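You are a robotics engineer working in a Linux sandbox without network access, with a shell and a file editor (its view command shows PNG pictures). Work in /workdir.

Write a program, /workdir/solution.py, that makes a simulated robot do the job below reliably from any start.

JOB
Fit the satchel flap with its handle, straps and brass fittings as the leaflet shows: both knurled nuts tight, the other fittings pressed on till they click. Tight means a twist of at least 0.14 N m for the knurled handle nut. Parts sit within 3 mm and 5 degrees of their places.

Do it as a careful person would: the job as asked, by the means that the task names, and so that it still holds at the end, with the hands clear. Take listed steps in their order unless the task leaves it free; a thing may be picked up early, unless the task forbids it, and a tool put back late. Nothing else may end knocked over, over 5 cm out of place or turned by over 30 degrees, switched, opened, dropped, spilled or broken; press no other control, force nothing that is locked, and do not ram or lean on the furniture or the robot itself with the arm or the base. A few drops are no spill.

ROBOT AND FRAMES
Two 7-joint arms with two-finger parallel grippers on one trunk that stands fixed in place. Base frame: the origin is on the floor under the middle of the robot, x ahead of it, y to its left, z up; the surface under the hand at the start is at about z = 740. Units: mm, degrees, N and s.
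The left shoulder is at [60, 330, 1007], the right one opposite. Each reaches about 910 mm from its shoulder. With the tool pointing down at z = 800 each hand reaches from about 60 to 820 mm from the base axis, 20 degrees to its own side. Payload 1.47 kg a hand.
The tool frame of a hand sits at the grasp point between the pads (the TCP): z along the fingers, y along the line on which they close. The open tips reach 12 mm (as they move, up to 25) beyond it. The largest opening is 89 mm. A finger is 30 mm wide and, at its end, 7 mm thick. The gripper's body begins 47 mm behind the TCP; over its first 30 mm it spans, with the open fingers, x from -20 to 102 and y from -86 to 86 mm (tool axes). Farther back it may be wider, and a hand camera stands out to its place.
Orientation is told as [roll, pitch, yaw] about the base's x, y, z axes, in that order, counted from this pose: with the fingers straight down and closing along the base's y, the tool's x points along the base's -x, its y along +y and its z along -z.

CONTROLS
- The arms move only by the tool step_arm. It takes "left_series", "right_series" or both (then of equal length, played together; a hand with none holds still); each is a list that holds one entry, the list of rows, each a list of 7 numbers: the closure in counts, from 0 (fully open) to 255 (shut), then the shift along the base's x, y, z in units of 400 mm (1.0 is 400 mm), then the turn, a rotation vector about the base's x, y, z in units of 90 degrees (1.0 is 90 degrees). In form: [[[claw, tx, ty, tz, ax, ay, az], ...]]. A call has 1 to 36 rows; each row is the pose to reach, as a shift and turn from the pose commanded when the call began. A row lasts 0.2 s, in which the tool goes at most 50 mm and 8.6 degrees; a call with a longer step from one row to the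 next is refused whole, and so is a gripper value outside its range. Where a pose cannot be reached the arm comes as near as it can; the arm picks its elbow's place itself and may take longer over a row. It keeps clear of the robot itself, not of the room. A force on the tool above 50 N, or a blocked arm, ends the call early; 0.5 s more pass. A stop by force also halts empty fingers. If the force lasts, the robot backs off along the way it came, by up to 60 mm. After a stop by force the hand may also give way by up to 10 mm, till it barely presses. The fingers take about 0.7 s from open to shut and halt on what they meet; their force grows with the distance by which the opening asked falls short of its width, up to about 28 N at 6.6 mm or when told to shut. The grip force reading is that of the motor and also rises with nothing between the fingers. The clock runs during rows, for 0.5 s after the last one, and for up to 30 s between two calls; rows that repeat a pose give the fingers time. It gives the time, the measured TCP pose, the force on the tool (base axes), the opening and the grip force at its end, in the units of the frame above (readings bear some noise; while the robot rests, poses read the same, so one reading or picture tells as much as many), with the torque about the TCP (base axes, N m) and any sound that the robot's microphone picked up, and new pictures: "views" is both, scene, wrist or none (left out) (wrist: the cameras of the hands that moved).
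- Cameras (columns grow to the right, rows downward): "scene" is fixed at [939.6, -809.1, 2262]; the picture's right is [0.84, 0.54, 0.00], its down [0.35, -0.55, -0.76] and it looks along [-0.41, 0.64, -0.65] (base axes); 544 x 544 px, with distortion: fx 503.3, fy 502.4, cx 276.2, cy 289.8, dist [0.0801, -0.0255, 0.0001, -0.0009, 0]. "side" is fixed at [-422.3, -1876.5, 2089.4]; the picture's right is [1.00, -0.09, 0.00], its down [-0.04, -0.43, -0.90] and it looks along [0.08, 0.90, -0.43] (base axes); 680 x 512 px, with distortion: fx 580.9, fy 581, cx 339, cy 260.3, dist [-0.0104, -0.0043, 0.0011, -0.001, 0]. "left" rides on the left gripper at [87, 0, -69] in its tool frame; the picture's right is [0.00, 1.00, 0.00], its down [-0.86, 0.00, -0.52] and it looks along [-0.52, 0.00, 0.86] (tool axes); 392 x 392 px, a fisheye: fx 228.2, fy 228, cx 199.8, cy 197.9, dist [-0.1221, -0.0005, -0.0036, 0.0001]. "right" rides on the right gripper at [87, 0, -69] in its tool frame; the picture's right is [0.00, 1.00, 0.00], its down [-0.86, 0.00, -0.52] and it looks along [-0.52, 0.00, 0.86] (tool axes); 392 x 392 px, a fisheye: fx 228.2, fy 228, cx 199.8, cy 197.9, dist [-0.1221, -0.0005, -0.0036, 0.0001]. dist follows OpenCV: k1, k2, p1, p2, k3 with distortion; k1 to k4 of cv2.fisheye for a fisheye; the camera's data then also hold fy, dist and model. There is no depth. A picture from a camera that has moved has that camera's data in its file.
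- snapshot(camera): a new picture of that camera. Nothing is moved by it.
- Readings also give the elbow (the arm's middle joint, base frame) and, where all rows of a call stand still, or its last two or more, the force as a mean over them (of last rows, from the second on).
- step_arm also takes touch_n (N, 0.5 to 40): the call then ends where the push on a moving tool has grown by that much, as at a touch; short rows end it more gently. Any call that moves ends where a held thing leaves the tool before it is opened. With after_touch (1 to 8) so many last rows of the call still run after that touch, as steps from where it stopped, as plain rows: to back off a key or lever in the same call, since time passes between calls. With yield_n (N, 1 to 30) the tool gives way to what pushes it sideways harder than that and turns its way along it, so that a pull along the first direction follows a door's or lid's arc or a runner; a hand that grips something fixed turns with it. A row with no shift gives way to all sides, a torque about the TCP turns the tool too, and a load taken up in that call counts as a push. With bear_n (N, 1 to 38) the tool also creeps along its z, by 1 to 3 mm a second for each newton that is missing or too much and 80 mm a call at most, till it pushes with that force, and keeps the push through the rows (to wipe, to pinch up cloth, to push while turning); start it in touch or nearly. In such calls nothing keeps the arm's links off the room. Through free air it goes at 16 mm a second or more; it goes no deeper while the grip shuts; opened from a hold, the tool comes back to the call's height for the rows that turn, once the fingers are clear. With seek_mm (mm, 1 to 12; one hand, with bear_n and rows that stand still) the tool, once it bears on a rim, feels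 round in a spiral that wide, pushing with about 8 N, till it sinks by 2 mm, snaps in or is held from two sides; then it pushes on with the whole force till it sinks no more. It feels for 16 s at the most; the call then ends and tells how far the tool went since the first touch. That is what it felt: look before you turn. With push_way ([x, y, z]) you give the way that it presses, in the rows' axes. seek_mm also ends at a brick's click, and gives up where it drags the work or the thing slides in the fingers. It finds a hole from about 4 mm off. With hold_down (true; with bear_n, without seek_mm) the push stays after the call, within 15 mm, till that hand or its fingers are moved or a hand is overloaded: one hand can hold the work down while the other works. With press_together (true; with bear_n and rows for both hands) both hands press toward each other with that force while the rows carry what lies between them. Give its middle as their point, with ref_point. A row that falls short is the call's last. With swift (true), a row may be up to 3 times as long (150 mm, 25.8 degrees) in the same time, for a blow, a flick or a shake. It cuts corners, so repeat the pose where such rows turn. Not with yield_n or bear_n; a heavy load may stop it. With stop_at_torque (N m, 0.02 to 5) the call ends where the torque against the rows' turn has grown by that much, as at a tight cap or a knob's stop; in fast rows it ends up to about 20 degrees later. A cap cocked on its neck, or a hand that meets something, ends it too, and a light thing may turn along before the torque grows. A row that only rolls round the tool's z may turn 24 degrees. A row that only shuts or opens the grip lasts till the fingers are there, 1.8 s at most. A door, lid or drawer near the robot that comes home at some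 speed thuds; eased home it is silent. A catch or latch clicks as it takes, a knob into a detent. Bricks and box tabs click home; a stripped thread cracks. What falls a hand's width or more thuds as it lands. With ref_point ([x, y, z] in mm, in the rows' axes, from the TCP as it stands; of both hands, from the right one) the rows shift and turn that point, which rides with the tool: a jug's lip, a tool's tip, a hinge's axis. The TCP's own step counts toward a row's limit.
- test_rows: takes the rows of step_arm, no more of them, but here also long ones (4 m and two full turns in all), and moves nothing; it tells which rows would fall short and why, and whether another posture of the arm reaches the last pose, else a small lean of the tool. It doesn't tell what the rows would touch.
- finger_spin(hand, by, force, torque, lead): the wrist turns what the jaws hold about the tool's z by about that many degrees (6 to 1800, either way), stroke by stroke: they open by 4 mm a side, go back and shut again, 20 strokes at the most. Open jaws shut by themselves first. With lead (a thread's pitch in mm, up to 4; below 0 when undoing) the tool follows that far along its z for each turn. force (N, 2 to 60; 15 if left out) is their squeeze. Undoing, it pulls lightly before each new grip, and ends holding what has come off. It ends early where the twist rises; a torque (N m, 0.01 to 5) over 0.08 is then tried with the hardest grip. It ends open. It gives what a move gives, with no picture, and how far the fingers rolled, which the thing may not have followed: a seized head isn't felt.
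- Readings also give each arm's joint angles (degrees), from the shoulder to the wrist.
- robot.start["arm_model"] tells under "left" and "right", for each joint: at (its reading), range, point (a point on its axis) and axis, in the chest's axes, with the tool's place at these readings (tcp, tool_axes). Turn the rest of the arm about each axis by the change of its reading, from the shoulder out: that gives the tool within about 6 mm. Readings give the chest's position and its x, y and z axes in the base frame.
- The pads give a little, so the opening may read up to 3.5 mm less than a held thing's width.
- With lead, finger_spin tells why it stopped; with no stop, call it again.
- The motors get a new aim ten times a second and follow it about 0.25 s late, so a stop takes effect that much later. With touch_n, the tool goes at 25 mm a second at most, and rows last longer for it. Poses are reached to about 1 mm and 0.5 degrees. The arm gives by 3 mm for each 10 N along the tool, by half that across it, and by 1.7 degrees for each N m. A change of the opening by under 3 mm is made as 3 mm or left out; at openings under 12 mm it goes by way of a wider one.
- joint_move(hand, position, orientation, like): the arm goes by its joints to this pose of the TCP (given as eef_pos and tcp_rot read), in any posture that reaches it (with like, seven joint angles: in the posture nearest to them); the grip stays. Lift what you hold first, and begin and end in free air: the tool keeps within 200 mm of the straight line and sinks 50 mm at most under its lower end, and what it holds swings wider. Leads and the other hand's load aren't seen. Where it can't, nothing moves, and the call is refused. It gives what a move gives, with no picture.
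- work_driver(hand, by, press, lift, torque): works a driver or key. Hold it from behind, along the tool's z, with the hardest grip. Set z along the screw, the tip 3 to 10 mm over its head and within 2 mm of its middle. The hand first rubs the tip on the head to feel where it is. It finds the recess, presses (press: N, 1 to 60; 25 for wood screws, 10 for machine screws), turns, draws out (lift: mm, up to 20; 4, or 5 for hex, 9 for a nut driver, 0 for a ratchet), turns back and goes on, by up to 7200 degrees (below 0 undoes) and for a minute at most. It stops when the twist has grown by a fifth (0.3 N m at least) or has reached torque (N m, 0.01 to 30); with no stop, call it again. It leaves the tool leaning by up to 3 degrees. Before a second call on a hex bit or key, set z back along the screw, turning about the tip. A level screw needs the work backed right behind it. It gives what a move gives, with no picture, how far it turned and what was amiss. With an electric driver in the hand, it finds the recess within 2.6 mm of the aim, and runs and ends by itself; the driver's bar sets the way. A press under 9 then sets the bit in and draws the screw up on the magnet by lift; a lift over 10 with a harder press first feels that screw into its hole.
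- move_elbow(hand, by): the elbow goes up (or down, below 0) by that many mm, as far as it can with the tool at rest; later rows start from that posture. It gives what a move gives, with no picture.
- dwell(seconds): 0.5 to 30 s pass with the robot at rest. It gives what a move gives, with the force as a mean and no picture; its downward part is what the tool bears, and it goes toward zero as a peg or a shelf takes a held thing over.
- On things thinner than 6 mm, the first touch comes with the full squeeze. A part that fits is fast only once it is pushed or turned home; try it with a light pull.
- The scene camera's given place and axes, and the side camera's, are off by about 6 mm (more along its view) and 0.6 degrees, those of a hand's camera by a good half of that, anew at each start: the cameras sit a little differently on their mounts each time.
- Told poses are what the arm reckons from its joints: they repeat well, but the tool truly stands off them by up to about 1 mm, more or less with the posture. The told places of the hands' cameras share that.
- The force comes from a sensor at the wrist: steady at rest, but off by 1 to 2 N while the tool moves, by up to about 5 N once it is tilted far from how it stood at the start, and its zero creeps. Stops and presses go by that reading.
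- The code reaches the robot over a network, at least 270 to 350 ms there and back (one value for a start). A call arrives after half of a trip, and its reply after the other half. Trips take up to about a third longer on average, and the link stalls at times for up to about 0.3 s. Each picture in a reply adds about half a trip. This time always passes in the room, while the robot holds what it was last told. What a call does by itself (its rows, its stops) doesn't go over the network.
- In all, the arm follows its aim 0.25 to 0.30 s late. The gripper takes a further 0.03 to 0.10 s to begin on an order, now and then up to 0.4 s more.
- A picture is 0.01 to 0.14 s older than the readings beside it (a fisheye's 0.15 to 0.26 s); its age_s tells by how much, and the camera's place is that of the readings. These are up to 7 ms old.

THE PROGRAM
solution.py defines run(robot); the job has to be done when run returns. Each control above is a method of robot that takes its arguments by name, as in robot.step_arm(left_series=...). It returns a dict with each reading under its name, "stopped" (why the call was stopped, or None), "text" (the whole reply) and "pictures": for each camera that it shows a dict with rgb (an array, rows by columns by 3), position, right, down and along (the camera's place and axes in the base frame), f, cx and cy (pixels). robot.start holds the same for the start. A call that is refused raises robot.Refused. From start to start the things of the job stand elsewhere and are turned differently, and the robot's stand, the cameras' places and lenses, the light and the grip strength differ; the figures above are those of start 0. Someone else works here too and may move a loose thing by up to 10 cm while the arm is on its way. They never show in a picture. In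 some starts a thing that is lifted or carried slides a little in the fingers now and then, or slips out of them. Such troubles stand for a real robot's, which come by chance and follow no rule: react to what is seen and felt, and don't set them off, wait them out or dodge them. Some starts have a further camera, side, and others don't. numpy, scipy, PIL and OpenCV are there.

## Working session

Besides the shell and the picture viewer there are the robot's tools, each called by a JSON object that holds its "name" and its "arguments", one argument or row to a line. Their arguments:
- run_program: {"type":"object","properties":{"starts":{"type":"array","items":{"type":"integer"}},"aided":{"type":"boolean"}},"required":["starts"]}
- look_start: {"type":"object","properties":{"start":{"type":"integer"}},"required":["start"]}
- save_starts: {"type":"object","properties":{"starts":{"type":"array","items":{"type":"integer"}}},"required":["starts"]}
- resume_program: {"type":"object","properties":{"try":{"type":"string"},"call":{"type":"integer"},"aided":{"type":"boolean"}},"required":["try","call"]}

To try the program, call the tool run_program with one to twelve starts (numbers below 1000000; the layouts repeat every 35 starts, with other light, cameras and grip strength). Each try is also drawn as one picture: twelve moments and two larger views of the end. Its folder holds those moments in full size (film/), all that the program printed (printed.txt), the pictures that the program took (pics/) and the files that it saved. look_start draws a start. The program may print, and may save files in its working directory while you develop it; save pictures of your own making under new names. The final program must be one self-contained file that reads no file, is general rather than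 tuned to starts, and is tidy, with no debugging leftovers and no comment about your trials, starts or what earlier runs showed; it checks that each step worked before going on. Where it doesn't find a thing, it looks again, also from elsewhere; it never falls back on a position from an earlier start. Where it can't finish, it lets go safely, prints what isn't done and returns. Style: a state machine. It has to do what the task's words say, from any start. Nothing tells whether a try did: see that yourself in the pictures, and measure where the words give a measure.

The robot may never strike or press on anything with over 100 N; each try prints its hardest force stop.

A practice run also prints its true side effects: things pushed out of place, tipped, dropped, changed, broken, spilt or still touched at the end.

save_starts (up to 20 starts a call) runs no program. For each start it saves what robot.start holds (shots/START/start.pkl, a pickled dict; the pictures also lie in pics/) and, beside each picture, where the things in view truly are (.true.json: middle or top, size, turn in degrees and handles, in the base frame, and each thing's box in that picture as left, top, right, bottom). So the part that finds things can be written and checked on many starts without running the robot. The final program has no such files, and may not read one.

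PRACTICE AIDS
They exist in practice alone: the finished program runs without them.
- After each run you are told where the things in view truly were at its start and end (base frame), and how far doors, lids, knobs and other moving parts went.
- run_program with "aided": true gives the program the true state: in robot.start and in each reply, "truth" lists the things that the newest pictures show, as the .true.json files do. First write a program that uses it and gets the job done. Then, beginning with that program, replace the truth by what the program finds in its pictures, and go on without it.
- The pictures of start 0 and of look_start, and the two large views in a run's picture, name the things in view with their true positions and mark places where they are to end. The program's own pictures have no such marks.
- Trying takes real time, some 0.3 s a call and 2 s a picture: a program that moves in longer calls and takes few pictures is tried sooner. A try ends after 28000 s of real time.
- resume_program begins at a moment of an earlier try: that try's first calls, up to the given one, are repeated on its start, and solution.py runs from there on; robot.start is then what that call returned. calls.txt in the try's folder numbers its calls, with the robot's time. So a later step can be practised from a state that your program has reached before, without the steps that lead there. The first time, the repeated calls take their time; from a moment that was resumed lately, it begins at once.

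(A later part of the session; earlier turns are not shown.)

```bash
cd /workdir; cat dev/p3_find.py dev/p5_arm.py
```

```text
# ---------------------------------------------------------------- finding things

def grid(low, high, spacing, z):
    """Points of a level patch; rows go with x, columns with y."""
    x, y = np.meshgrid(*(np.arange(a, b, spacing) for a, b in zip(low[:2], high[:2])), indexing='ij')
    return np.stack([x, y, np.full(x.shape, z)], -1)


def disc(radius):
    return cv2.getStructuringElement(cv2.MORPH_ELLIPSE, (2 * int(radius) + 1,) * 2)


def top_view(views, colour, points):
    """A colour's map at the points, each from the picture that shows it best; zero where none does."""
    best, found = np.zeros(points.shape[:-1]), np.zeros(points.shape[:-1] + (2,), np.float32)
    for view in views:
        merit = view.merit(points)
        found = np.where((merit > best)[..., None], view.at(view.colours[colour], points), found)
        best = np.maximum(best, merit)
    return found


def colour_scores(views, shape, poses, stride=1):
    """For each pose, the share of the shape's outline at which its colour ends."""
    merits = np.array([view.merit(poses[:, :3]) for view in views]) + 1e-9
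    if shape is LEAFLET:
        merits = np.array([local(poses, view.eye)[:, 0] < 40 for view in views]) * merits ** 0.2
    total, weight, shown = np.zeros((3, len(poses)))
    for view, merit in zip(views, merits):
        for some in np.array_split(np.flatnonzero(merit >= 0.6 * merits.max(0)), 1 + len(poses) // 4000):
            inner, beside, foot = np.moveaxis(carry(poses[some], shape.probes[::stride]), 2, 0)
            near = ((beside - inner) * (view.eye - inner)).sum(-1, keepdims=True) > 0
            inner, outer = view.project(inner), view.project(np.where(near, foot, beside))
            seen = sample(view.clear, inner, cv2.INTER_NEAREST) & sample(view.clear, outer, cv2.INTER_NEAREST)
            inner, outer = (sample(view.colours[shape.colour], uv) for uv in (inner, outer))
            fits = seen * inner[..., 0] * np.clip(inner[..., 1] - outer[..., 1], 0, 1)
            total[some] += merit[some] * fits.sum(1)
            weight[some] += merit[some] * seen.sum(1)
            shown[some] = np.maximum(shown[some], seen.mean(1))
    return total / (weight + 1e-12) * ramp(shown, 0.1, 0.5)


def spot(views, shape, low, high, z, most, allowed=None, yaws=None):
    """Rough poses within a patch at which the shape's colour and outline show, the best first."""
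    points = grid(low, high, shape.grain, z)
    likely, tint = cv2.split(top_view(views, shape.colour, points + shape.probes[0, 0, 2] * UP))
    breadth = np.ptp(shape.corners, axis=0).min()
    stands_out = cv2.morphologyEx(tint, cv2.MORPH_TOPHAT, disc((breadth / 2 + 8) / shape.grain)) > 0.4
    seeds = points[cv2.dilate(np.uint8((likely > 0.5) & stands_out), disc(shape.hollow / shape.grain)) > 0]
    if allowed:
        seeds = seeds[allowed(seeds)]
    if yaws is None:
        yaws = np.arange(0, 180 if shape.period else 1, min(np.degrees(1.5 * shape.grain / shape.radius), 10))
    poses = np.hstack([np.repeat(seeds, len(yaws), 0), np.tile(yaws, len(seeds))[:, None]])
    if not len(poses):
        return []
    if len(poses) > 6000:
        poses = poses[np.argsort(-colour_scores(views, shape, poses, 1 + len(shape.probes) // 12))[:6000]]
    scores, found = colour_scores(views, shape, poses), []
    poses, scores = poses[scores > 0.3], scores[scores > 0.3]
    while len(poses) and len(found) < most:
        pose = poses[scores.argmax()]
        alike = shape.covers(pose, poses, shape.grain) | (apart(pose, poses) < 0.3 * shape.radius)
        top = alike & (scores > 0.95 * scores.max()) & (np.abs(poses[:, 3] - pose[3]) < 12)
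        found.append(poses[top].mean(0))
        poses, scores = poses[~alike], scores[~alike]
    return found


def edge_scores(views, shape, poses, blur, centre):
    """For each pose near the centre one, the mean evidence for the shape's edges."""
    total, count = np.zeros(len(poses)), 0
    for view in views:
        points, tangents = shape.edges(local(centre, view.eye))
        shown = view.sees(carry(centre, points))
        points, tangents = points[shown], carry((0, 0, 0, centre[3]), tangents[shown])
        _, normals = view.across(carry(centre, points), tangents)
        strength = view.edge_strength(view.project(carry(poses, points)), normals, blur)
        total, count = total + (strength / (strength + 0.25)).sum(1), count + len(points)
    return total / max(count, 10)


def fit_edges(views, shape, pose, reach):
    """The pose within reach (x, y, z, yaw, in its own axes) at which the edges fit best, and their score."""
    pose, score = np.array(pose, float), 0.0
    reach = np.array(reach, float) * (1, 1, 1, shape.period > 0)
    step = np.array([1.0, 1.0, 1.0, np.degrees(1.0 / shape.radius)])
    for blur, shrink in ((1.2, 1.0), (0.6, 0.4), (0.6, 0.16), (0.6, 0.06)):
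        counts = np.ceil(reach / (step * shrink) - 1e-6).astype(int)
        moves = np.array(list(itertools.product(*(range(-n, n + 1) for n in counts)))) * step * shrink
        poses = np.column_stack([carry(pose, moves[:, :3]), pose[3] + moves[:, 3]])
        scores = edge_scores(views, shape, poses, blur, pose)
        pose, score = poses[scores.argmax()], scores.max()
        reach = np.minimum(reach, 1.2 * step * shrink)
    return pose, score


def best_views(views, point):
    merits = np.array([view.merit(point[:3]) for view in views])
    return [views[k] for k in np.argsort(-merits)[:2] if merits[k] >= 0.7 * merits.max()]


def judge(views, shape, pose):
    """A rough pose made exact, with a score for how well colour and edges agree with it."""
    views, options = best_views(views, pose), []
    for flip in (0, 180) if shape.period == 360 else (0,):
        middle = (shape.rims[0][0].max(0) + shape.rims[0][0].min(0)) * (flip > 0)
        start = compose(pose, np.append(middle, flip))
        fitted, edges = fit_edges(views, shape, start, (5, 3, 0, np.degrees(3 / shape.radius)))
        options.append((edges * colour_scores(views, shape, fitted[None])[0] ** 0.5, fitted))
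    return max(options, key=lambda option: option[0])


def stitches_in(view, flap, reach):
    """Which points of the flap's stitch line show within reach of where they are expected, and their pixels."""
    points, tangents = carry(flap, STITCHES[0] + STITCH_HEIGHT * UP), carry((0, 0, 0, flap[3]), STITCHES[1])
    normals, offsets = np.cross(tangents, UP), np.arange(-reach - 2, reach + 2.01, 0.2)
    patch = (points[:, None, None] + offsets[:, None, None] * normals[:, None, None]
             + np.linspace(-2, 2, 7)[:, None] * tangents[:, None, None])
    profile = view.at(np.log(view.rgb[..., 1] + 10), patch).mean(-1)
    ridge = profile[:, 10:-10] - np.maximum(profile[:, :-20], profile[:, 20:])
    bulge = profile[:, 10:-10] - (profile[:, :-20] + profile[:, 20:]) / 2
    offsets, peak = offsets[10:-10], ridge.argmax(1)[:, None]
    weights = np.clip(bulge - 0.4 * np.take_along_axis(bulge, peak, 1), 0, None) + 1e-9
    weights *= np.abs(offsets - offsets[peak]) < 1.1
    found = points + normals * (weights @ offsets / weights.sum(1))[:, None]
    shown = view.sees(points) & (unit(view.eye - points)[:, 2] > 0.45)
    return shown & (ridge.max(1) > 0.12) & (np.abs(offsets[peak[:, 0]]) < reach - 0.3), view.project(found)


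def fit_stitches(views, flap, doubt, mount=None, reaches=(6, 3, 2)):
    """The flap's pose from its stitch line, starting from one that is off by about doubt (x, y, z, yaw).
    Given a mount, the camera's mount is fitted too. Also tells how many points of the line agree."""
    start = np.r_[flap, () if mount is None else mount]
    spread = np.r_[doubt, () if mount is None else (4, 4, 4, 0.4, 0.4, 0.4)]

    def misses(guess):
        found = []
        for view, (shown, pixels) in zip(views, sightings):
            if mount is not None:
                view.remount(guess[4:])
            uv, normals = view.across(carry(guess[:4], STITCHES[0][shown] + STITCH_HEIGHT * UP),
                                      carry((0, 0, 0, guess[3]), STITCHES[1][shown]))
            found.append(((pixels[shown] - uv) * normals).sum(1))
        return np.concatenate(found)

    guess = start
    for reach in reaches:
        sightings = [stitches_in(view, guess[:4], reach) for view in views]
        guess = least_squares(lambda g: np.r_[misses(g), 0.5 * (g - start) / spread], guess,
                              loss='soft_l1', f_scale=0.3, x_scale=spread, max_nfev=25).x
        agreeing = int((np.abs(misses(guess)) < 0.6).sum())
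    return guess[:4], guess[4:], agreeing


# ---------------------------------------------------------------- the arms

class Arm:
    """One arm with its gripper and camera. It keeps track of the pose last commanded."""
    SPAN = 643.0        # greatest distance from the shoulder to the wrist
    FOLD = 413.0        # least distance from the wrist to where the elbow begins to stick out backward
    SPRING = 0.2        # how far the hand gives outward for each newton that it presses down with
    SWING = 164.0       # greatest angle between the camera's side and the way out from the shoulder

    def __init__(self, robot, hand):
        self.robot, self.hand, self.reply = robot, hand, robot.start
        self.side = -1 if hand == 'left' else 1
        self.shoulder = np.array(robot.start['chest position']) + (60, -330 * self.side, 0)
        self.closure, self.mount = 0.0, np.zeros(6)
        self.balance = white_balance(robot.start['pictures'][hand]['rgb'])
        self.take_stock()

    def read(self, name):
        return np.array(self.reply[f'{self.hand}_{name}'], float)

    @property
    def axes(self):
        return Rotation.from_euler('xyz', self.read('tcp_rot'), degrees=True).as_matrix() * (-1, 1, -1)

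    @property
    def stance(self):
        x = self.axes[:, 0]
        return self.unwound(np.r_[self.read('eef_pos'), bearing(x), np.degrees(np.arcsin(x[2]))])

    @property
    def opening(self):
        return float(self.read('gripper_width'))

    def take_stock(self):
        self.aim, self.aim_axes, self.samples = self.read('eef_pos'), self.axes, 1

    def outward(self, point):
        return bearing(np.asarray(point, float)[..., :3] - self.shoulder)

    def unwound(self, stance):
        """The same stance, its facing counted so that the wrist need not pass its limit."""
        stance = np.array(stance, float)
        stance[..., 3] = self.outward(stance) + wrap(stance[..., 3] - self.outward(stance))
        return stance

    def wrist(self, stances):
        """The wrist's places, counted from the shoulder."""
        return np.asarray(stances)[..., :3] - 247 * tool_axes(stances)[..., 2] - self.shoulder

    def slack(self, stances):
        """By how much the arm could reach farther; below zero where it cannot take the stance."""
        link = self.wrist(stances)
        axial = (link * tool_axes(stances)[..., 2]).sum(-1)
        radial = np.sqrt(np.maximum((link * link).sum(-1) - axial ** 2, 0))
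        return self.SPAN - np.hypot(radial - 76, axial)

    def ease(self, stances):
        """By how much the hand could come nearer before the elbow swings out behind the robot."""
        link = self.wrist(stances)
        return np.hypot(apart(link, (0, 0)) + 51, link[..., 2] - 293) - self.FOLD

    def winding(self, stances):
        return np.abs(wrap(stances[..., 3] - self.outward(stances)))

    def within_reach(self, stances, spare=1.0):
        """The stances, moved toward the shoulder or away from it as far as it takes to reach them."""
        stances = np.array(stances, float)
        for _ in range(4):
            shift = np.minimum(self.slack(stances) - spare, 0) - np.minimum(self.ease(stances), 0)
            stances[..., :3] += heading(self.outward(stances)) * shift[..., None]
        return stances

    def spread(self, stances, step, swing=8.0):
        """The way through the stances, cut into steps no longer than given."""
        stances, way = self.unwound(stances), []
        for a, b in zip(stances, stances[1:]):
            count = max(np.linalg.norm((b - a)[:3]) / step, np.hypot(*(b - a)[3:]) / swing, 1)
            way.append(np.linspace(a, b, int(np.ceil(count)) + 1)[1:])
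        return np.vstack(way)

    def send(self, rows, **options):
        """Plays rows of shifts and turns from the commanded pose; tells why they were stopped, if so."""
        series = [[self.closure] + [float(v) for v in np.r_[row[:3] / 400, row[3:] / 90]] for row in rows]
        self.reply = self.robot.step_arm(**{self.hand + '_series': [series]}, **options)
        self.aim, self.aim_axes = self.aim + rows[-1][:3], turn(rows[-1][3:]) @ self.aim_axes
        miss = self.read('eef_pos') - self.aim
        if self.reply['stopped'] or 'bear_n' in options or np.linalg.norm(miss) > 4:
            self.take_stock()
        elif np.linalg.norm(self.read('ft_force')) < 2.5 and np.abs(rows[-1]).max() > 1.5:
            self.samples += 1
            self.aim = self.aim + miss / self.samples
            self.aim_axes = turn(rotvec_of(self.axes @ self.aim_axes.T) / self.samples) @ self.aim_axes
        return self.reply['stopped']

    def follow(self, stances, step=40.0, swing=8.0, rest=0, **options):
        """Goes through the stances; tells why it was stopped on the way, if so."""
        way = self.spread(np.vstack([self.stance, stances]), step, swing)
        way = np.vstack([way] + [way[-1:]] * rest)
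        parts = np.array_split(way, int(np.ceil(len(way) / min(170 // swing, 36))))
        for part in parts:
            rows = np.hstack([part[:, :3] - self.aim, rotvec_of(tool_axes(part) @ self.aim_axes.T)])
            asked = {name: value for name, value in options.items() if name != 'views' or part is parts[-1]}
            if self.send(rows, **asked):
                break
        return self.reply['stopped']

    def go(self, stances, **options):
        """Goes through the stances, and makes sure that it got there."""
        goal = np.atleast_2d(stances)[-1]
        for way in (stances, goal):
            if self.follow(way, **options):
                raise Trouble(self.reply['stopped'])
            miss = self.stance - self.unwound(goal)
            if np.linalg.norm(miss[:3]) < 2 and np.abs(miss[3:]).max() < 2:
                return
            self.take_stock()
        raise Trouble(f'the {self.hand} arm fell short of its aim')

    def roll(self, angle, per_row, **options):
        """Turns about the fingers, anticlockwise seen from above; tells why it was stopped, if so."""
        angles = np.linspace(0, angle, int(np.ceil(abs(angle) / per_row)) + 1)[1:, None]
        return self.send(np.hstack([np.zeros((len(angles), 3)), -angles * self.aim_axes[:, 2]]), **options)

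    def ask_opening(self, width):
        self.closure = float(np.clip(255 * (1 - width / 89), 0, 255))

    def grip(self, width):
        self.ask_opening(width)
        self.send(np.zeros((1, 6)))

    def press(self, forces):
        """Pushes straight down with rising forces till something clicks, eases off, and tells whether it did.
        The arm gives outward under a load, so it draws inward by as much."""
        def bear(force, before):
            inward = -self.SPRING * (force - before) * heading(self.outward(self.stance))
            self.send(np.tile(np.r_[inward, 0, 0, 0], (5, 1)), bear_n=force, push_way=[0, 0, -1])
            note('  bear', force, self.stance.round(1), self.read('ft_force'), self.heard('snap', 'click'))
            return self.heard('snap', 'click')

        clicked, load = self.heard('snap', 'click'), 0
        for force in forces:
            if not clicked:
                clicked, load = bear(force, load), force
        return bear(1, load) or clicked

    def heard(self, *sounds):
        return any(line.startswith('heard') and sound in line
                   for line in self.reply['text'].splitlines() for sound in sounds)

    @property
    def leaning(self):
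        """Whether the elbow has wandered from its posture, which leans it away from the robot's flank."""
        way = self.outward(self.stance)
        swivel = -self.side * (self.read('joint angles')[2] + 0.17 * (self.stance[3] - way) + 0.45 * way)
        return not -28 < swivel < 6

    def straighten(self, stance):
        """Goes by the joints to an upright stance in free air, with the elbow above the hand."""
        way = float(self.outward(stance))
        self.reply = self.robot.joint_move(
            hand=self.hand, position=[float(v) for v in stance[:3]], orientation=[0, 0, float(wrap(stance[3] + 180))],
            like=[self.side * (way - 6), 4, self.side * 6, 102, 0, 74, -self.side * float(wrap(stance[3] - way))])
        self.take_stock()
        if self.reply['stopped']:
            raise Trouble(self.reply['stopped'])

    def view(self):
        """The picture of the last reply, or a new one."""
        if self.hand not in self.reply.get('pictures', {}):
            self.reply = {**self.reply, **self.robot.snapshot(camera=self.hand)}
        return View(self.reply['pictures'][self.hand], self)
```

```bash
cd /workdir; cat dev/p6_bench.py dev/p7_plan.py
```

```text
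# ---------------------------------------------------------------- the bench

class Thing:
    """A loose part, with the pose in which it was last seen or left."""

    def __init__(self, shape, pose, score=1.0):
        self.shape, self.pose, self.score = shape, np.array(pose, float), score


@functools.cache
def tool_points(opening):
    """Points all over the hand, its camera and the wrist, in the tool's axes."""
    knuckles = 42 + opening / 2
    bulky = [((-20, 20), (-knuckles, knuckles), (-77, -47)), ((-30, 30), (-62, 62), (-150, -60)),
             ((30, 104), (-18, 18), (-90, -50)), ((-50, -30), (-25, 25), (-105, -62))]
    points = [box_points(box, 4 if box[2][0] > -20 else 9) for box in finger_boxes(opening)]
    points += [box_points(box, 14) for box in bulky] + [box_points(((-45, 45), (-45, 45), (-290, -150)), 30)]
    return np.vstack(points)


def underside(shape):
    return box_points((*zip(shape.corners.min(0), shape.corners.max(0)), (0, 0)), 4)


class Bench:
    """What stands on the bench, and where."""
    CELL = 2.0
    CLUTTER = 45.0      # height allowed for what is seen but not known
    FLOOR = 20.0        # height allowed everywhere for low things that may have been moved

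    def __init__(self, flap):
        self.flap, self.leaflets, self.racks, self.loose, self.fitted = flap, [], [], [], []
        self.low, self.high = flap[:2] - (400, 720), flap[:2] + (420, 520)
        self.points = grid(self.low, self.high, self.CELL, TABLE)
        self.slopes = self.clutter = self.inside = self.mat = np.zeros(self.points.shape[:2], np.float32)

    def at(self, chart, points):
        cells = np.rint((points[..., :2] - self.low) / self.CELL).astype(int)
        return chart[np.clip(cells[..., 0], 0, chart.shape[0] - 1), np.clip(cells[..., 1], 0, chart.shape[1] - 1)]

    def pose_of(self, place):
        return compose(np.r_[self.flap[:2], TABLE, self.flap[3]], np.array(place.pose, float))

    def standing(self, without=None):
        """Shapes and poses of all the known things but the leaflets."""
        return ([(FLAP, np.r_[self.flap[:2], TABLE, self.flap[3]])] + [(RACK, pose) for pose in self.racks]
                + [(place.shape, self.pose_of(place)) for place in self.fitted]
                + [(thing.shape, thing.pose) for thing in self.loose if thing is not without])

    def heights(self, margin, without=None):
        """A chart of heights above the table, everything widened by margin."""
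        chart = self.clutter * self.CLUTTER
        tops = [(pose[2] + high - TABLE, carry(pose, np.pad(outline, ((0, 0), (0, 1)))))
                for shape, pose in self.standing(without) for outline, high in shape.bulk]
        for high, outline in sorted(tops, key=lambda top: top[0]):
            cells = np.rint((outline[:, 1::-1] - self.low[::-1]) / self.CELL * 8).astype(np.int32)
            cv2.fillConvexPoly(chart, cells, float(high), shift=3)
        return cv2.dilate(chart, disc(margin / self.CELL))

    def headroom(self, chart, stances, in_tool=None, held=None):
        """For each stance, how far points of the tool, or of what it holds, stay above a chart."""
        if held is None:
            points = stances[:, None, :3] + in_tool @ np.swapaxes(tool_axes(stances), 1, 2)
        else:
            points = carry(stances[:, :4], held)
        return (points[..., 2] - TABLE - self.at(chart, points)).min(1)

    def shade(self, view):
        """Leaves the leaflets, and what they hide, out of a picture."""
        across, up = np.linspace(-214, 214, 11), np.linspace(-2, LEAFLET_SIZE[1] + 4, 9)
        for leaflet in self.leaflets:
            face = carry(leaflet, on_leaflet(across[:, None], up))
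            for i, j in np.ndindex(len(across) - 1, len(up) - 1):
                view.hide(face[i:i + 2, j:j + 2].reshape(-1, 3))
        return view

    def find_leaflets(self, views):
        poses = spot(views, LEAFLET, self.flap[:2] + (0, -1000), self.flap[:2] + (340, 250), TABLE, 4,
                     yaws=np.arange(-24, 25, 2.0))
        self.leaflets = [pose for pose in poses if colour_scores(views, LEAFLET, pose[None])[0] > 0.8]
        self.slopes = np.full(self.slopes.shape, -100.0, np.float32)
        for leaflet in self.leaflets:
            depth, across, _ = np.moveaxis(local(leaflet, self.points), -1, 0)
            face = np.minimum((depth + 12) * np.tan(np.radians(LEAFLET_SLOPE)), LEAFLET.height + 10)
            self.slopes = np.maximum(self.slopes, np.where(LEAFLET.covers(leaflet, self.points, 12), face, -100))

    def find_top(self, views):
        """Charts the distance from the bench's front edge, and its bare mats; tells where other things show."""
        wood = top_view(views, 'wood', self.points)[..., 0] > 0.5
        grey, light = cv2.split(top_view(views, 'mat', self.points))
        front = median_filter(wood.argmax(0), 401, mode='reflect')
        self.inside = self.CELL * (np.arange(len(wood))[:, None] - front)
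        self.mat = (grey > 0.5) & (self.inside > 0)
        self.mat &= np.abs(light - np.median(light[self.mat])) < 0.4
        return ~self.mat & ~wood & (self.inside > 8) & np.any([view.sees(self.points) for view in views], 0)

    def levels(self, shape, point):
        """The heights at which a part may lie there."""
        racked = [TABLE + RACK.height] * any(RACK.covers(rack, point, 10) for rack in self.racks)
        return [TABLE + 5 * FLAP.covers(self.flap, point)] + racked

    def search(self, views, shape, low, high, z, most):
        """Things of this shape that show within a patch of the bench, the likeliest first."""
        def on_bench(points):
            return self.at(self.inside, points) > 0.25 * shape.radius - 9
        found = [judge(views, shape, pose) for pose in spot(views, shape, low, high, z, most, on_bench)]
        things = [Thing(shape, pose, score) for score, pose in found if score > shape.sure]
        return sorted(things, key=lambda thing: -thing.score)

    def clashes(self, thing, others):
        return any(shape.covers(pose, thing.pose, 3) for shape, pose in others)

    def find_parts(self, views, places):
        """Lists the parts for these places afresh, and charts what else lies about."""
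        def credit(thing):
            seen = np.any([view.sees(carry(thing.pose, thing.shape.probes[:, 0])) for view in views], 0).mean()
            return thing.score * seen + 0.04 * (thing.pose[2] > TABLE + 10)

        strange, self.loose = self.find_top(views), []
        for shape in LARGEST_FIRST:
            wanted = sum(place.shape is shape for place in places)
            levels = (TABLE + RACK.height, TABLE)[shape not in RACKED:]
            found = [thing for z in levels if wanted
                     for thing in self.search(views, shape, self.low + 60, self.high - 60, z, 3 + 5 * wanted)]
            for thing in sorted(found, key=credit, reverse=True):
                if wanted and not self.clashes(thing, self.standing()[1 + len(self.racks):]):
                    self.loose.append(thing)
                    wanted -= 1
        self.racks = self.racks or [np.r_[thing.pose[:2], TABLE, thing.pose[3]] for thing in self.loose
                                    if thing.pose[2] > TABLE + 10]
        self.clutter = np.zeros_like(self.clutter)
        strange &= (self.heights(16) == 0) & (self.slopes < 0)
        self.clutter = np.float32(cv2.morphologyEx(np.uint8(strange), cv2.MORPH_OPEN, disc(2)))


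# ---------------------------------------------------------------- planning

# How an arm takes a part: side is the tool's facing less the part's yaw, goal the pose to bring it to.
Move = namedtuple('Move', 'cost arm side pitch goal')
NEVER = 1e6


def grasp(shape, poses, side, pitch):
    """The stances in which the fingers hold a part; pitched fingers hold it near their lower corner."""
    poses = np.asarray(poses, float)
    facing = poses[..., 3] + shape.grip[3] + side
    behind = np.interp(pitch, (0, 10, 20, 45, 55), (15, 7, 3.5, 0, -1))
    corner = carry(poses, shape.grip[:3]) - behind * heading(facing)
    return stance_for(corner, (-15, 0, tip_reach(shape.width)), facing, pitch)


def drawn_back(stances, by):
    stances = np.array(stances, float)
    stances[..., :3] -= by * tool_axes(stances)[..., 2]
    return stances


def open_for(shape):
    return round(shape.width + 12)


def turned(pose, angles):
    return pose + np.outer(angles, (0, 0, 0, 1))


class Planner:
    """Finds grasps and ways for one part, among the things now on the bench."""

    def __init__(self, bench, thing=None):
        self.bench, self.thing = bench, thing
        self.tight, self.wide = bench.heights(2, thing), bench.heights(8, thing)

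    def cost(self, arm, stances, opening):
        """How awkward the stances are; NEVER for those that the arm cannot take."""
        above = drawn_back(stances, 60)
        slack = np.min([arm.slack(stances) - 3, arm.slack(above), arm.ease(above)], 0)
        costs = np.full(len(stances), NEVER)
        able = np.flatnonzero((slack > 1) & (arm.winding(stances) < arm.SWING))
        tight, wide, leaflets = (self.bench.headroom(chart, stances[able], tool_points(opening))
                                 for chart in (self.tight, self.wide, self.bench.slopes))
        costs[able] = (NEVER * (leaflets < 0) + 15 * np.clip(-tight, 0, 20) + np.clip(-wide, 0, 15)
                       + np.clip(12 - slack[able], 0, None) + np.clip(25 - leaflets, 0, None)
                       + (arm.winding(stances[able]) / 80) ** 4)
        return costs

    def takings(self, arm, pose, pitch):
        shape = self.thing.shape
        return zip(self.cost(arm, grasp(shape, pose, shape.sides, pitch), open_for(shape)), shape.sides)

    def direct(self, arm, pose, target):
        """The best way to take the part from a pose straight to its place, or None."""
        shape, moves = self.thing.shape, []
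        goals = turned(target, np.arange(0, 360, shape.period or 15))
        for pitch in (0, 5, 10) if shape in LEATHER else (0, 15, 20) if shape is CAP else (0,):
            for taking, side in sorted(self.takings(arm, pose, pitch))[:2]:
                costs = self.cost(arm, grasp(shape, goals, side, pitch), open_for(shape) - 4)
                moves.append(Move(taking + costs.min() + pitch, arm, side, pitch, goals[costs.argmin()]))
        best = min(moves, key=lambda move: move.cost)
        return best if best.cost < NEVER else None

    def ferry(self, arms, target):
        """The best way to bring the part to where the first arm can take it to its place, or None."""
        pose = self.thing.pose
        takings = [(cost + 1.5 * pitch + 12 * rank, rank, side, pitch) for rank, arm in enumerate(arms)
                   for pitch in (0, 10, 20, 28, 35, 42, 49, 55) for cost, side in self.takings(arm, pose, pitch)]
        for cost, rank, side, pitch in sorted(takings)[:6]:
            goal = self.free_spot(arms[rank], side, pitch, arms[0], target) if cost < NEVER else None
            if goal is not None:
                return Move(cost, arms[rank], side, pitch, goal)
        return None

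    def free_spot(self, arm, side, pitch, fitter, target):
        """A pose on a bare mat in which arm can leave the part, for fitter to take it to its place."""
        bench, shape = self.bench, self.thing.shape
        taken = np.float32(cv2.dilate(np.uint8(~bench.mat | (self.wide > 0)), disc(2)))
        spots = bench.points[::7, ::7][taken[::7, ::7] == 0]
        footprint = np.vstack([underside(shape), carry(shape.grip, box_points(
            ((-18, 18), (-shape.width / 2 - 16, shape.width / 2 + 16), (0, 0)), 6))]) * (1, 1, 0)
        options = []
        for yaw in np.arange(0, 360, 20.0):
            poses = np.column_stack([spots, np.full(len(spots), yaw)])
            stances = grasp(shape, poses, side, pitch)
            able = (arm.slack(stances) > 15) & (arm.winding(stances) < 150)
            able &= (fitter.slack(grasp(shape, poses, 0, 0)) > 25) & (apart(poses, arm.shoulder) > 200 + 6 * pitch)
            able[able] = bench.at(taken, carry(poses[able], footprint)).max(1) == 0
            costs = apart(poses, self.thing.pose) + 0.6 * arm.winding(stances)
            options += [(costs[k], poses[k], stances[k]) for k in np.flatnonzero(able)]
        for _, pose, stance in sorted(options, key=lambda option: option[0])[:400:4]:
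            if self.cost(arm, stance[None], open_for(shape))[0] < 30 and self.direct(fitter, pose, target):
                return pose
        return None

    def stroke(self, arm, target):
        """The widest run of facings, from high to low, through which the fingers can turn a nut."""
        facings = arm.outward(target) + np.arange(150, -151, -5.0)
        stances = grasp(NUT, target, facings - target[3], 0)
        free = self.bench.headroom(self.bench.slopes, stances, tool_points(open_for(NUT))) > 4
        runs = np.split(np.arange(len(free)), np.flatnonzero(np.diff(free)) + 1)
        run = max((run for run in runs if free[run[0]]), key=len, default=[0])
        run = run[max(0, len(run) // 2 - 17):][:35]
        return facings[run[0]], facings[run[-1]]

    def route(self, arm, goal, hold=None):
        """A way to the goal, or to a stance above it, on which hand and load clear everything."""
        chart = np.maximum(np.maximum(self.bench.heights(5, self.thing if hold is not None else None),
                                      self.bench.slopes), self.bench.FLOOR)
        hand, start, options = tool_points(int(np.ceil(arm.opening))), arm.stance, []

        def lifted(way):
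            room = self.bench.headroom(chart, way, hand) - (15 if hold is None else 7)
            if hold is not None:
                load = carry(hold, underside(self.thing.shape))
                room = np.minimum(room, self.bench.headroom(chart, way, held=load) - 7)
            return way[:, 2] - np.minimum(room, 0)

        for detour in (0, 70, 150, 250):
            back = np.array([-detour, 0, 0, 0, 0])
            way = arm.within_reach(np.vstack([start, arm.spread([start, start + back, goal + back, goal], 10, 2.6)]))
            for _ in range(2):
                way[:, 2] = maximum_filter1d(lifted(way), 7)
                way = arm.within_reach(way)
            climb = np.abs(np.diff(np.r_[start[2], way[:, 2], goal[2]])).sum()
            options.append((len(way) + climb / 2.5, way))
            if climb < abs(goal[2] - start[2]) + 80:
                break
        way = min(options, key=lambda option: option[0])[1]
        end = arm.within_reach(np.r_[goal[:2], lifted(goal[None]), goal[3:]])
        return np.vstack([way[:1], way[:1], way[3::3], way[-1:], end])
```

```bash
cd /workdir; cat dev/p8_job.py dev/z_dev.py
```

```text
# ---------------------------------------------------------------- the job

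class State(enum.Enum):
    PREPARE = enum.auto()
    SURVEY = enum.auto()
    CALIBRATE = enum.auto()
    LIST_PARTS = enum.auto()
    CHOOSE = enum.auto()
    FIND = enum.auto()
    PICK = enum.auto()
    SET_DOWN = enum.auto()
    ALIGN = enum.auto()
    LAY = enum.auto()
    SCREW = enum.auto()
    SNAP = enum.auto()
    VERIFY = enum.auto()
    RECOVER = enum.auto()
    FINISH = enum.auto()
    END = enum.auto()


class Job:
    """The state machine: each state is a method that returns the next state."""
    HUB = np.array([540.0, 200.0, 1030.0, -15.0, 0.0])
    PARKED = np.array([330.0, -640.0, 1060.0, -49.0, 0.0])
    ASIDE = np.array([520.0, 400.0, 1030.0, 9.0, 0.0])

    def __init__(self, robot):
        self.robot = robot
        self.left, self.right = Arm(robot, 'left'), Arm(robot, 'right')
        self.arm, self.bench, self.views = self.left, None, []
        self.todo, self.thing, self.move, self.hold = list(PLACES), None, None, None
        self.calibrated, self.setbacks, self.surveys = False, 0, 0

    def run(self):
        state = State.PREPARE
        while state is not State.END:
            try:
                state = getattr(self, state.name.lower())()
            except (Trouble, self.robot.Refused) as trouble:
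                print(f'{state.name.lower()}: {trouble}')
                self.setbacks += 1
                state = State.END if state is State.FINISH else State.RECOVER

    # ---- steps that several states share

    @property
    def place(self):
        return self.todo[0]

    @property
    def target(self):
        return self.bench.pose_of(self.place)

    def travel(self, goal, **options):
        self.arm.go(Planner(self.bench, self.thing).route(self.arm, goal, self.hold), **options)

    def look(self, stance):
        self.travel(stance, rest=2, views='wrist')
        return self.bench.shade(self.arm.view())

    def overhead(self, point):
        """A stance, clear of the tallest things, from which the camera looks down on a point. It keeps the
        wrist well ahead of the shoulder, the more so at the robot's flank, so that the elbow stays tucked in."""
        arm, point = self.arm, np.r_[point[:2], TABLE]
        way, distance = arm.outward(point), apart(point, arm.shoulder)
        wrist = max(np.interp(-arm.side * way, (-30, 0, 20), (430, 510, 550)), distance - 157)
        pitch = np.interp(distance - wrist, (-138, 157), (0, 30))
        radius = wrist + 247 * np.sin(np.radians(pitch))
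        return arm.within_reach(np.r_[(arm.shoulder + radius * heading(way))[:2], self.HUB[2] + 10, way, pitch], 5)

    def use(self, arm):
        """Puts the other arm out of the way, and mends the posture of this one."""
        if arm is not self.arm:
            self.travel(self.ASIDE if self.arm is self.left else self.PARKED)
            self.arm = arm
        if arm is self.left and arm.leaning:
            self.travel(self.HUB)
            arm.straighten(self.HUB)

    def refit_flap(self, view):
        """Takes the flap's pose from a close picture; tells whether it showed where it was expected."""
        flap, _, agreeing = fit_stitches([view], np.r_[self.bench.flap[:2], TABLE, self.bench.flap[3]], (4, 4, 0.4, 1))
        if agreeing > 40:
            self.bench.flap = flap
        return agreeing > 40

    def stance_holding(self, pose):
        """The stance that brings the held part to a pose."""
        facing = pose[3] - self.hold[3]
        return np.r_[pose[:3] - carry((0, 0, 0, facing), self.hold[:3]), facing, self.move.pitch]

    def held_pose(self):
        return compose(self.arm.stance[:4], self.hold)

    def release(self, gap=8):
        self.thing.pose, self.hold = self.held_pose(), None
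        self.arm.grip(self.thing.shape.width + gap)

    # ---- getting to know the bench

    def prepare(self):
        self.right.straighten(self.PARKED)
        self.left.straighten(self.HUB)
        return State.SURVEY

    def survey(self):
        self.use(self.left)
        if self.bench:
            self.travel(self.overhead(self.bench.flap))
        self.left.ask_opening(89)
        for point in ((560, 270), (680, 300), (480, 100), (640, 500)):
            self.left.go(self.overhead(point), rest=2, views='wrist')
            self.views = [self.left.view()]
            found = [judge(self.views, FLAP, pose) for pose in spot(self.views, FLAP, (200, -200), (1000, 700), TABLE, 3)]
            score, flap = max(found, key=lambda match: match[0], default=(0, None))
            if score > FLAP.sure:
                break
        else:
            raise Trouble('the flap is not to be seen')
        self.bench = self.bench or Bench(flap)
        self.bench.flap = flap
        shift = 45 * heading(130 * self.surveys)[:2] * (self.surveys > 0)
        for offset in ((30, 300), (-130, 170), (50, 30), (50, -230), (50, -460), (-170, -460), (-170, -220)):
            self.left.go(self.overhead(flap[:2] + offset + shift), rest=2, views='wrist')
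            self.views.append(self.left.view())
        self.surveys += 1
        self.bench.find_leaflets(self.views)
        if not self.bench.leaflets:
            raise Trouble('the leaflet is not to be seen')
        return State.CALIBRATE

    def calibrate(self):
        """Finds how the left camera sits on its mount, from the flap's stitches seen from four sides."""
        way = self.left.outward(self.bench.flap)
        middle = self.bench.flap[:2] - 25 * heading(way)[:2]
        views = [self.look(np.r_[middle, z, way + swing, pitch])
                 for swing, z, pitch in ((0, 900, 25), (-110, 835, 0), (0, 835, 0), (110, 835, 0))]
        flap, mount, agreeing = fit_stitches(views, self.bench.flap, (8, 8, 0.5, 2), self.left.mount, (10, 6, 3, 2))
        if agreeing < 200:
            raise Trouble("the flap's stitches do not show")
        self.bench.flap, self.left.mount = flap, mount
        return State.LIST_PARTS

    def list_parts(self):
        for view in self.views:
            view.remount(self.left.mount)
        self.bench.find_leaflets(self.views)
        self.bench.find_parts([self.bench.shade(view) for view in self.views], self.todo)
        return State.CHOOSE

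    # ---- fetching a part

    def choose(self):
        if not self.todo:
            return State.FINISH
        things = [thing for thing in self.bench.loose if thing.shape is self.place.shape]
        if not things:
            self.setbacks += 2
            return State.SURVEY if self.setbacks < 12 else State.FINISH
        self.thing = min(things, key=lambda thing: apart(thing.pose, self.left.shoulder))
        return State.FIND

    def plan(self):
        planner = Planner(self.bench, self.thing)
        self.move = planner.direct(self.left, self.thing.pose, self.target)
        self.ferrying = self.move is None
        self.move = self.move or planner.ferry((self.left, self.right), self.target)
        if self.move is None:
            raise Trouble(f'the {self.thing.shape.name} is out of reach')
        return grasp(self.thing.shape, self.thing.pose, self.move.side, self.move.pitch)

    def recognise(self, view):
        """The part's pose in a picture, where it was or within a hand's width of it; None if it is not there."""
        bench, thing, shape = self.bench, self.thing, self.thing.shape
        others = bench.standing(thing)[1 + len(bench.racks):]
        found = [Thing(shape, *judge([view], shape, np.r_[thing.pose[:2], z, thing.pose[3]])[::-1])
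                 for z in bench.levels(shape, thing.pose)]
        best = max(found, key=lambda match: match.score)
        if best.score < shape.sure + 0.08:
            found += [match for z in bench.levels(shape, thing.pose)
                      for match in bench.search([view], shape, thing.pose - 130, thing.pose + 130, z, 10)]
        found = [match for match in found if match.score > shape.sure and not bench.clashes(match, others)]
        return max(found, key=lambda match: match.score).pose if found else None

    def find(self):
        thing = self.thing
        for _ in range(4):
            stance = self.plan()
            self.use(self.move.arm)
            self.arm.ask_opening(open_for(thing.shape))
            pose = self.recognise(self.look(drawn_back(stance, 60)))
            if pose is None:
                pose = self.recognise(self.look(self.arm.within_reach(drawn_back(stance, 190))))
                if pose is None:
                    self.bench.loose.remove(thing)
                    print(f'a {thing.shape.name} is not where it was')
                    return State.CHOOSE
                thing.pose = pose
                continue
            if thing.shape.period:
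                pose[3] = thing.pose[3] + wrap(pose[3] - thing.pose[3], thing.shape.period)
            else:
                pose[3] = thing.pose[3]
            near = apart(pose, thing.pose) < 9 and abs(pose[3] - thing.pose[3]) < 9
            thing.pose = pose
            if near:
                return State.PICK
        raise Trouble(f'the {thing.shape.name} does not stay where it is seen')

    def pick(self):
        arm, shape, pose = self.arm, self.thing.shape, self.thing.pose
        stance = grasp(shape, pose, self.move.side, self.move.pitch)
        if arm.follow([raised(stance, 24), stance], step=5, touch_n=4):
            if arm.stance[2] > stance[2] + 2.5:
                raise Trouble(f'the fingers met something above the {shape.name}')
            arm.go(raised(arm.stance, 1.2))
        arm.grip(0)
        if abs(arm.opening - shape.width) > 2:
            arm.grip(open_for(shape))
            raise Trouble(f'the fingers did not close on the {shape.name}')
        self.hold = relative(arm.stance, pose) * (1, 0, 1, 0) - (0, 0, 0, self.move.side)
        if not shape.period:
            self.move.goal[3] += self.move.side
            self.move, self.hold[3] = self.move._replace(side=0), 0
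        return State.SET_DOWN if self.ferrying else State.ALIGN

    def set_down(self):
        stance = self.stance_holding(self.move.goal)
        self.travel(stance)
        self.arm.follow(raised(stance, -3), step=3, touch_n=2.5)
        if self.arm.stance[2] > stance[2] + 4:
            raise Trouble('something lies where the part was to be left')
        self.release(12)
        self.thing.pose[2] = TABLE
        self.arm.go(drawn_back(raised(self.arm.stance, 15), 15), step=10)
        return State.FIND

    # ---- fitting a part

    def goal(self):
        """The part's place, turned as the plan has it."""
        target, period = self.target, self.thing.shape.period
        return np.r_[target[:3], target[3] + np.round((self.move.goal[3] - target[3]) / period) * period
                     if period else self.move.goal[3]]

    def align(self):
        arm, shape = self.arm, self.thing.shape
        if shape is NUT:
            self.stroke = Planner(self.bench, self.thing).stroke(arm, self.target)
            self.move.goal[3] = self.stroke[0] + self.hold[3]
        view = self.look(self.stance_holding(self.goal()))
        if not self.refit_flap(view):
            raise Trouble('the flap is not where it was')
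        seen, score = fit_edges([view], shape, self.held_pose(), (4, 1, 0, 1))
        slide = relative(arm.stance, seen) - self.hold
        slide[3] = wrap(slide[3])
        note('held', shape.name, slide.round(2), round(score, 2))
        self.hold = self.hold + slide
        return State.LAY if shape in LEATHER else State.SCREW if shape is NUT else State.SNAP

    def gap(self):
        """How far the held part is above its place."""
        return self.held_pose()[2] - self.target[2]

    def lower(self, touch):
        """Brings the held part down on its place till it touches. If it is perched on the posts, feels for them."""
        arm, stance, posts = self.arm, self.stance_holding(self.goal()), self.place.posts - self.place.pose[2]
        arm.go(np.r_[stance[:2], arm.stance[2], stance[3:]])
        arm.follow([raised(stance, posts + 4), raised(stance, -1.5)], step=2.5, touch_n=touch)
        note('lower', (arm.stance - arm.unwound(stance)).round(1), arm.read('ft_force'))
        if self.gap() > posts - (4 if self.thing.shape in LEATHER else 0.5):
            arm.send(np.zeros((6, 6)), bear_n=8, seek_mm=4, push_way=[0, 0, -1])
            note('seek', (arm.stance - arm.unwound(stance)).round(1), arm.read('ft_force'))
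        if self.gap() > posts - (4 if self.thing.shape in LEATHER else 0.5):
            raise Trouble(f'the {self.thing.shape.name} does not go on its posts')

    def lay(self):
        self.lower(5)
        self.release()
        return State.VERIFY

    def screw(self):
        arm, (high, low) = self.arm, self.stroke
        self.lower(3)
        turned_by = 0.0
        top = self.stance_holding(self.goal())
        for _ in range(60):
            before = arm.stance[3]
            stopped = arm.roll(low - before, 20, stop_at_torque=0.08)
            turned_by += before - arm.stance[3]
            note('stroke', round(turned_by), arm.read('ft_force'), arm.read('wrist_torque'), arm.stance.round(1), bool(stopped))
            arm.grip(NUT.width + 8)
            arm.roll(high - arm.stance[3], 23)
            arm.go(raised(top, max(7 - 1.1 * turned_by / 360, 0)))
            arm.grip(0)
            if stopped:
                break
        stopped = arm.roll(max(low - high, -105), 3, stop_at_torque=0.2)
        note('tight', stopped, arm.read('wrist_torque'), round(high - arm.stance[3]))
        if not stopped:
            raise Trouble('the nut does not get tight')
        self.release()
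        return State.VERIFY

    def snap(self):
        arm, shape = self.arm, self.thing.shape
        self.lower(3)
        seated = self.stance_holding(self.goal())
        clicked = arm.press((7, 14, 21))
        note('press', clicked, (arm.stance - arm.unwound(seated)).round(1), arm.read('ft_force'))
        self.release()
        if not clicked:
            arm.go(raised(grasp(shape, self.goal(), self.move.side, self.move.pitch), 1.5))
            arm.grip(0)
            clicked = arm.press((14, 22, 30))
            note('press again', clicked, (arm.stance - arm.unwound(seated)).round(1), arm.read('ft_force'))
            arm.grip(shape.width + 8)
        if not clicked:
            raise Trouble(f'the {shape.name} did not click')
        return State.VERIFY

    def verify(self):
        arm, shape = self.arm, self.thing.shape
        arm.go(raised(arm.stance, 25), step=8)
        arm.ask_opening(open_for(shape) + 10)
        view = self.look(drawn_back(grasp(shape, self.goal(), self.move.side, self.move.pitch), 60)
                         if shape is not NUT else raised(arm.stance, 35))
        self.refit_flap(view)
        seen, score = fit_edges([view], shape, self.goal(), (4, 4, 0, 4))
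        note('verify', shape.name, relative(self.goal(), seen).round(1), round(score, 2))
        self.bench.loose.remove(self.thing)
        self.bench.fitted.append(self.todo.pop(0))
        self.thing, self.setbacks = None, 0
        return State.CHOOSE

    def recover(self):
        if self.setbacks > 3:
            return State.FINISH
        arm = self.arm
        if self.hold is not None and abs(arm.opening - self.thing.shape.width) > 3:
            self.release()
            self.thing.pose[2] = TABLE
        arm.follow(raised(arm.stance, 20), step=8)
        if self.hold is not None:
            return State.SET_DOWN if self.ferrying else State.ALIGN
        return State.FIND if self.thing else State.SURVEY

    def finish(self):
        if self.hold is not None:
            self.release()
        if self.bench:
            self.travel(self.HUB)
        for place in self.todo:
            print(f'not done: {place.shape.name}')
        return State.END


def run(robot):
    Job(robot).run()


import pickle, time, os, glob, zlib, io, traceback
np.set_printoptions(suppress=True, linewidth=200)
LOG = open('log.txt', 'w'); KEEP = []; JOB = [None]; T0 = time.time(); CHARTS = {}
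SHAPES = {s.name: s for s in LARGEST_FIRST + (FLAP, RACK, LEAFLET)}
def note(*a): print(*a, file=LOG, flush=True)
_view = Arm.view
def view(self):
    v = _view(self); j = JOB[0]
    k = dict(pic=self.reply['pictures'][self.hand], tcp=self.read('eef_pos'), axes=self.axes, opening=self.opening, mount=self.mount.copy(), balance=self.balance,
             state=j.now, hand=self.hand, truth=self.reply.get('truth'), hold=None if j.hold is None else j.hold.copy(), flap=j.bench and j.bench.flap.copy(),
             thing=j.thing and (j.thing.shape.name, j.thing.pose.copy()), place=len(PLACES) - len(j.todo), leaflets=j.bench and j.bench.leaflets, call=j.robot.n)
    pickle.dump(k, open('views.pkl', 'ab')); KEEP.append(0); v.index = len(KEEP) - 1
    T = [t for t in k['truth'] or [] if j.thing and t['name'] == j.thing.shape.name]
    if T:
        c = j.held_pose() if j.hold is not None else j.thing.pose
        t = min(T, key=lambda t: apart(t['centre'], c))
        note(f'  view {v.index} true', (np.array(t['centre'][:2]) - c[:2]).round(1), 'z', t['foot_top_z'][0], round(c[2], 1), 'yaw', t['yaw'], round(wrap(c[3]), 1), 'tilt', t['tilt'])
    else: note(f'  view {v.index}')
    return v
Arm.view = view
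class Counted:
    def __init__(s, robot): s.r = robot; s.n = 0; s.t = 0
    def __getattr__(s, name):
        f = getattr(s.r, name)
        if name in ('start', 'Refused'): return f
        def g(*a, **k):
            o = f(*a, **k); s.n += 1; s.t = o.get('time', s.t)
            extra = [l for l in o['text'].splitlines() if l.startswith(('heard', 'stopped', 'hardest', 'seek', 'felt')) and 'changed by as much' not in l and 'torque grew' not in l]
            if extra: note('   !', s.n, extra)
            if 'left_joint angles' in o: print(s.n, JOB[0].now, *o['left_joint angles'], *o['right_joint angles'], file=open('joints.txt', 'a'))
            return o
        return g
def fk(q, M):
    R = np.eye(3); t = np.zeros(3); P = []; A = []
    for k in range(7):
        p = np.array(M['point'][k]); a = np.array(M['axis'][k]); P.append(R @ p + t); A.append(R @ a)
        r = turn(a * (q[k] - M['at'][k])); t = R @ (p - r @ p) + t; R = R @ r
    c = np.array([0, 0, 1007.]); return R @ M['tcp'] + t + c, R @ np.array(M['tool_axes']).T, np.array(P) + c, np.array(A)
_send = Arm.send; MODEL = pickle.load(open('/workdir/shots/18/start.pkl', 'rb'))['arm_model']['left']
def send(self, rows, **o):
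    j = JOB[0]
    if self.hand == 'left' and j.bench and np.abs(rows[-1]).max() > 20:
        q = self.read('joint angles'); f = j.bench.flap; worst = (999,)
        for row in rows:
            for it in range(2):
                p, R, P, A = fk(q, MODEL); J = np.vstack([np.cross(A, p - P).T / 1000, A.T])
                e = np.r_[(self.aim + row[:3] - p) / 1000, np.radians(rotvec_of(turn(row[3:]) @ self.aim_axes @ R.T))]
                q = q + np.degrees(J.T @ np.linalg.solve(J @ J.T + 1e-6 * np.eye(6), e))
            c = P[3] + A[3] * 105; d = np.array([c[0] - (f[0] - 550), f[1] + 270 - c[1]])
            worst = min(worst, (round((np.linalg.norm(np.maximum(d, 0)) if d.max() > 0 else d.max()) - 35), q[:3].round().tolist(), p.round().tolist()))
        if worst[0] < 25: note('   GAP', j.robot.n + 1, *worst)
    return _send(self, rows, **o)
Arm.send = send
class Pk(pickle.Pickler):
    def persistent_id(s, o):
        if isinstance(o, Shape): return ('shape', o.name)
        if isinstance(o, Arm): return ('arm', o.hand)
        if isinstance(o, State): return ('state', o.name)
        if isinstance(o, (Place, Move)): return (type(o).__name__, tuple(o))
        if isinstance(o, (Thing, Bench)): return (type(o).__name__, id(o), dict(o.__dict__))
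        if isinstance(o, np.ndarray) and o.size > 50000:
            if id(o) not in CHARTS:
                CHARTS[id(o)] = (o, f'{os.getcwd()}/chart{len(CHARTS)}.npz'); np.savez_compressed(CHARTS[id(o)][1], a=o)
            return ('chart', os.path.basename(CHARTS[id(o)][1]))
def snapshot(j, name):
    d = {k: v for k, v in j.__dict__.items() if k not in ('robot', 'views')}
    arms = [{k: v for k, v in a.__dict__.items() if k not in ('robot', 'reply')} for a in (j.left, j.right)]
    b = io.BytesIO(); Pk(b).dump((name, d, arms)); pickle.dump((j.robot.n, b.getvalue()), open('snaps.pkl', 'ab'))
def restore(j, run, call):
    seen = {}
    class Un(pickle.Unpickler):
        def persistent_load(s, p):
            if p[0] == 'shape': return SHAPES[p[1]]
            if p[0] == 'arm': return getattr(j, p[1])
            if p[0] == 'state': return State[p[1]]
            if p[0] == 'chart': return np.load(f'/workdir/runs/{run}/{p[1]}')['a']
            if p[0] in ('Place', 'Move'): return globals()[p[0]](*p[1])
            o = seen.setdefault(p[1], object.__new__(globals()[p[0]])); o.__dict__.update(p[2]); return o
    f = open(f'/workdir/runs/{run}/snaps.pkl', 'rb'); got = None
    while True:
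        try: n, b = pickle.load(f)
        except EOFError: break
        if n == call: got = b
    name, d, arms = Un(io.BytesIO(got)).load(); j.__dict__.update(d)
    for a, v in zip((j.left, j.right), arms): a.__dict__.update(v)
    j.robot.n = call
    return name
def wrap_state(name):
    f = getattr(Job, name)
    def g(self):
        self.now = name; note(f'{name.upper()} call {self.robot.n} t {self.robot.t:.0f} real {time.time()-T0:.0f}', self.thing.shape.name if self.thing else '')
        snapshot(self, name)
        try: r = f(self)
        except Exception as e:
            note('   TROUBLE', repr(e) if isinstance(e, Trouble) else traceback.format_exc()); raise
        if name == 'list_parts': note('  parts', ' '.join(f'{t.shape.name.split()[-1]}({t.pose[0]:.0f},{t.pose[1]:.0f},{t.pose[2]:.0f}):{t.score:.2f}' for t in self.bench.loose), self.bench.flap.round(1), self.left.mount.round(2))
        if name == 'find' and self.move and self.thing: note('  move', round(self.move.cost), self.move.arm.hand, self.move.side, self.move.pitch, 'ferry' if self.ferrying else '', self.move.goal.round(), self.thing.pose.round(1), 'J', self.arm.read('joint angles')[:3].round())
        return r
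    setattr(Job, name, g)
for s_ in State:
    if s_ is not State.END: wrap_state(s_.name.lower())
def run(robot):
    global white_balance
    resumed = robot.start['time'] > 0.5
    if resumed:
        white_balance = lambda rgb: None
        robot.start['pictures'] = {'left': {'rgb': 0}, 'right': {'rgb': 0}}
    j = JOB[0] = Job(Counted(robot)); j.now = ''
    if resumed:
        robot.start['pictures'] = {}
        first = restore(j, *RESUME)
        if 'experiment' in globals(): return experiment(j)
        j.prepare = lambda: State[first.upper()]
    j.run(); note('END', j.robot.n, j.robot.t, round(time.time() - T0), 'todo', len(j.todo))
```

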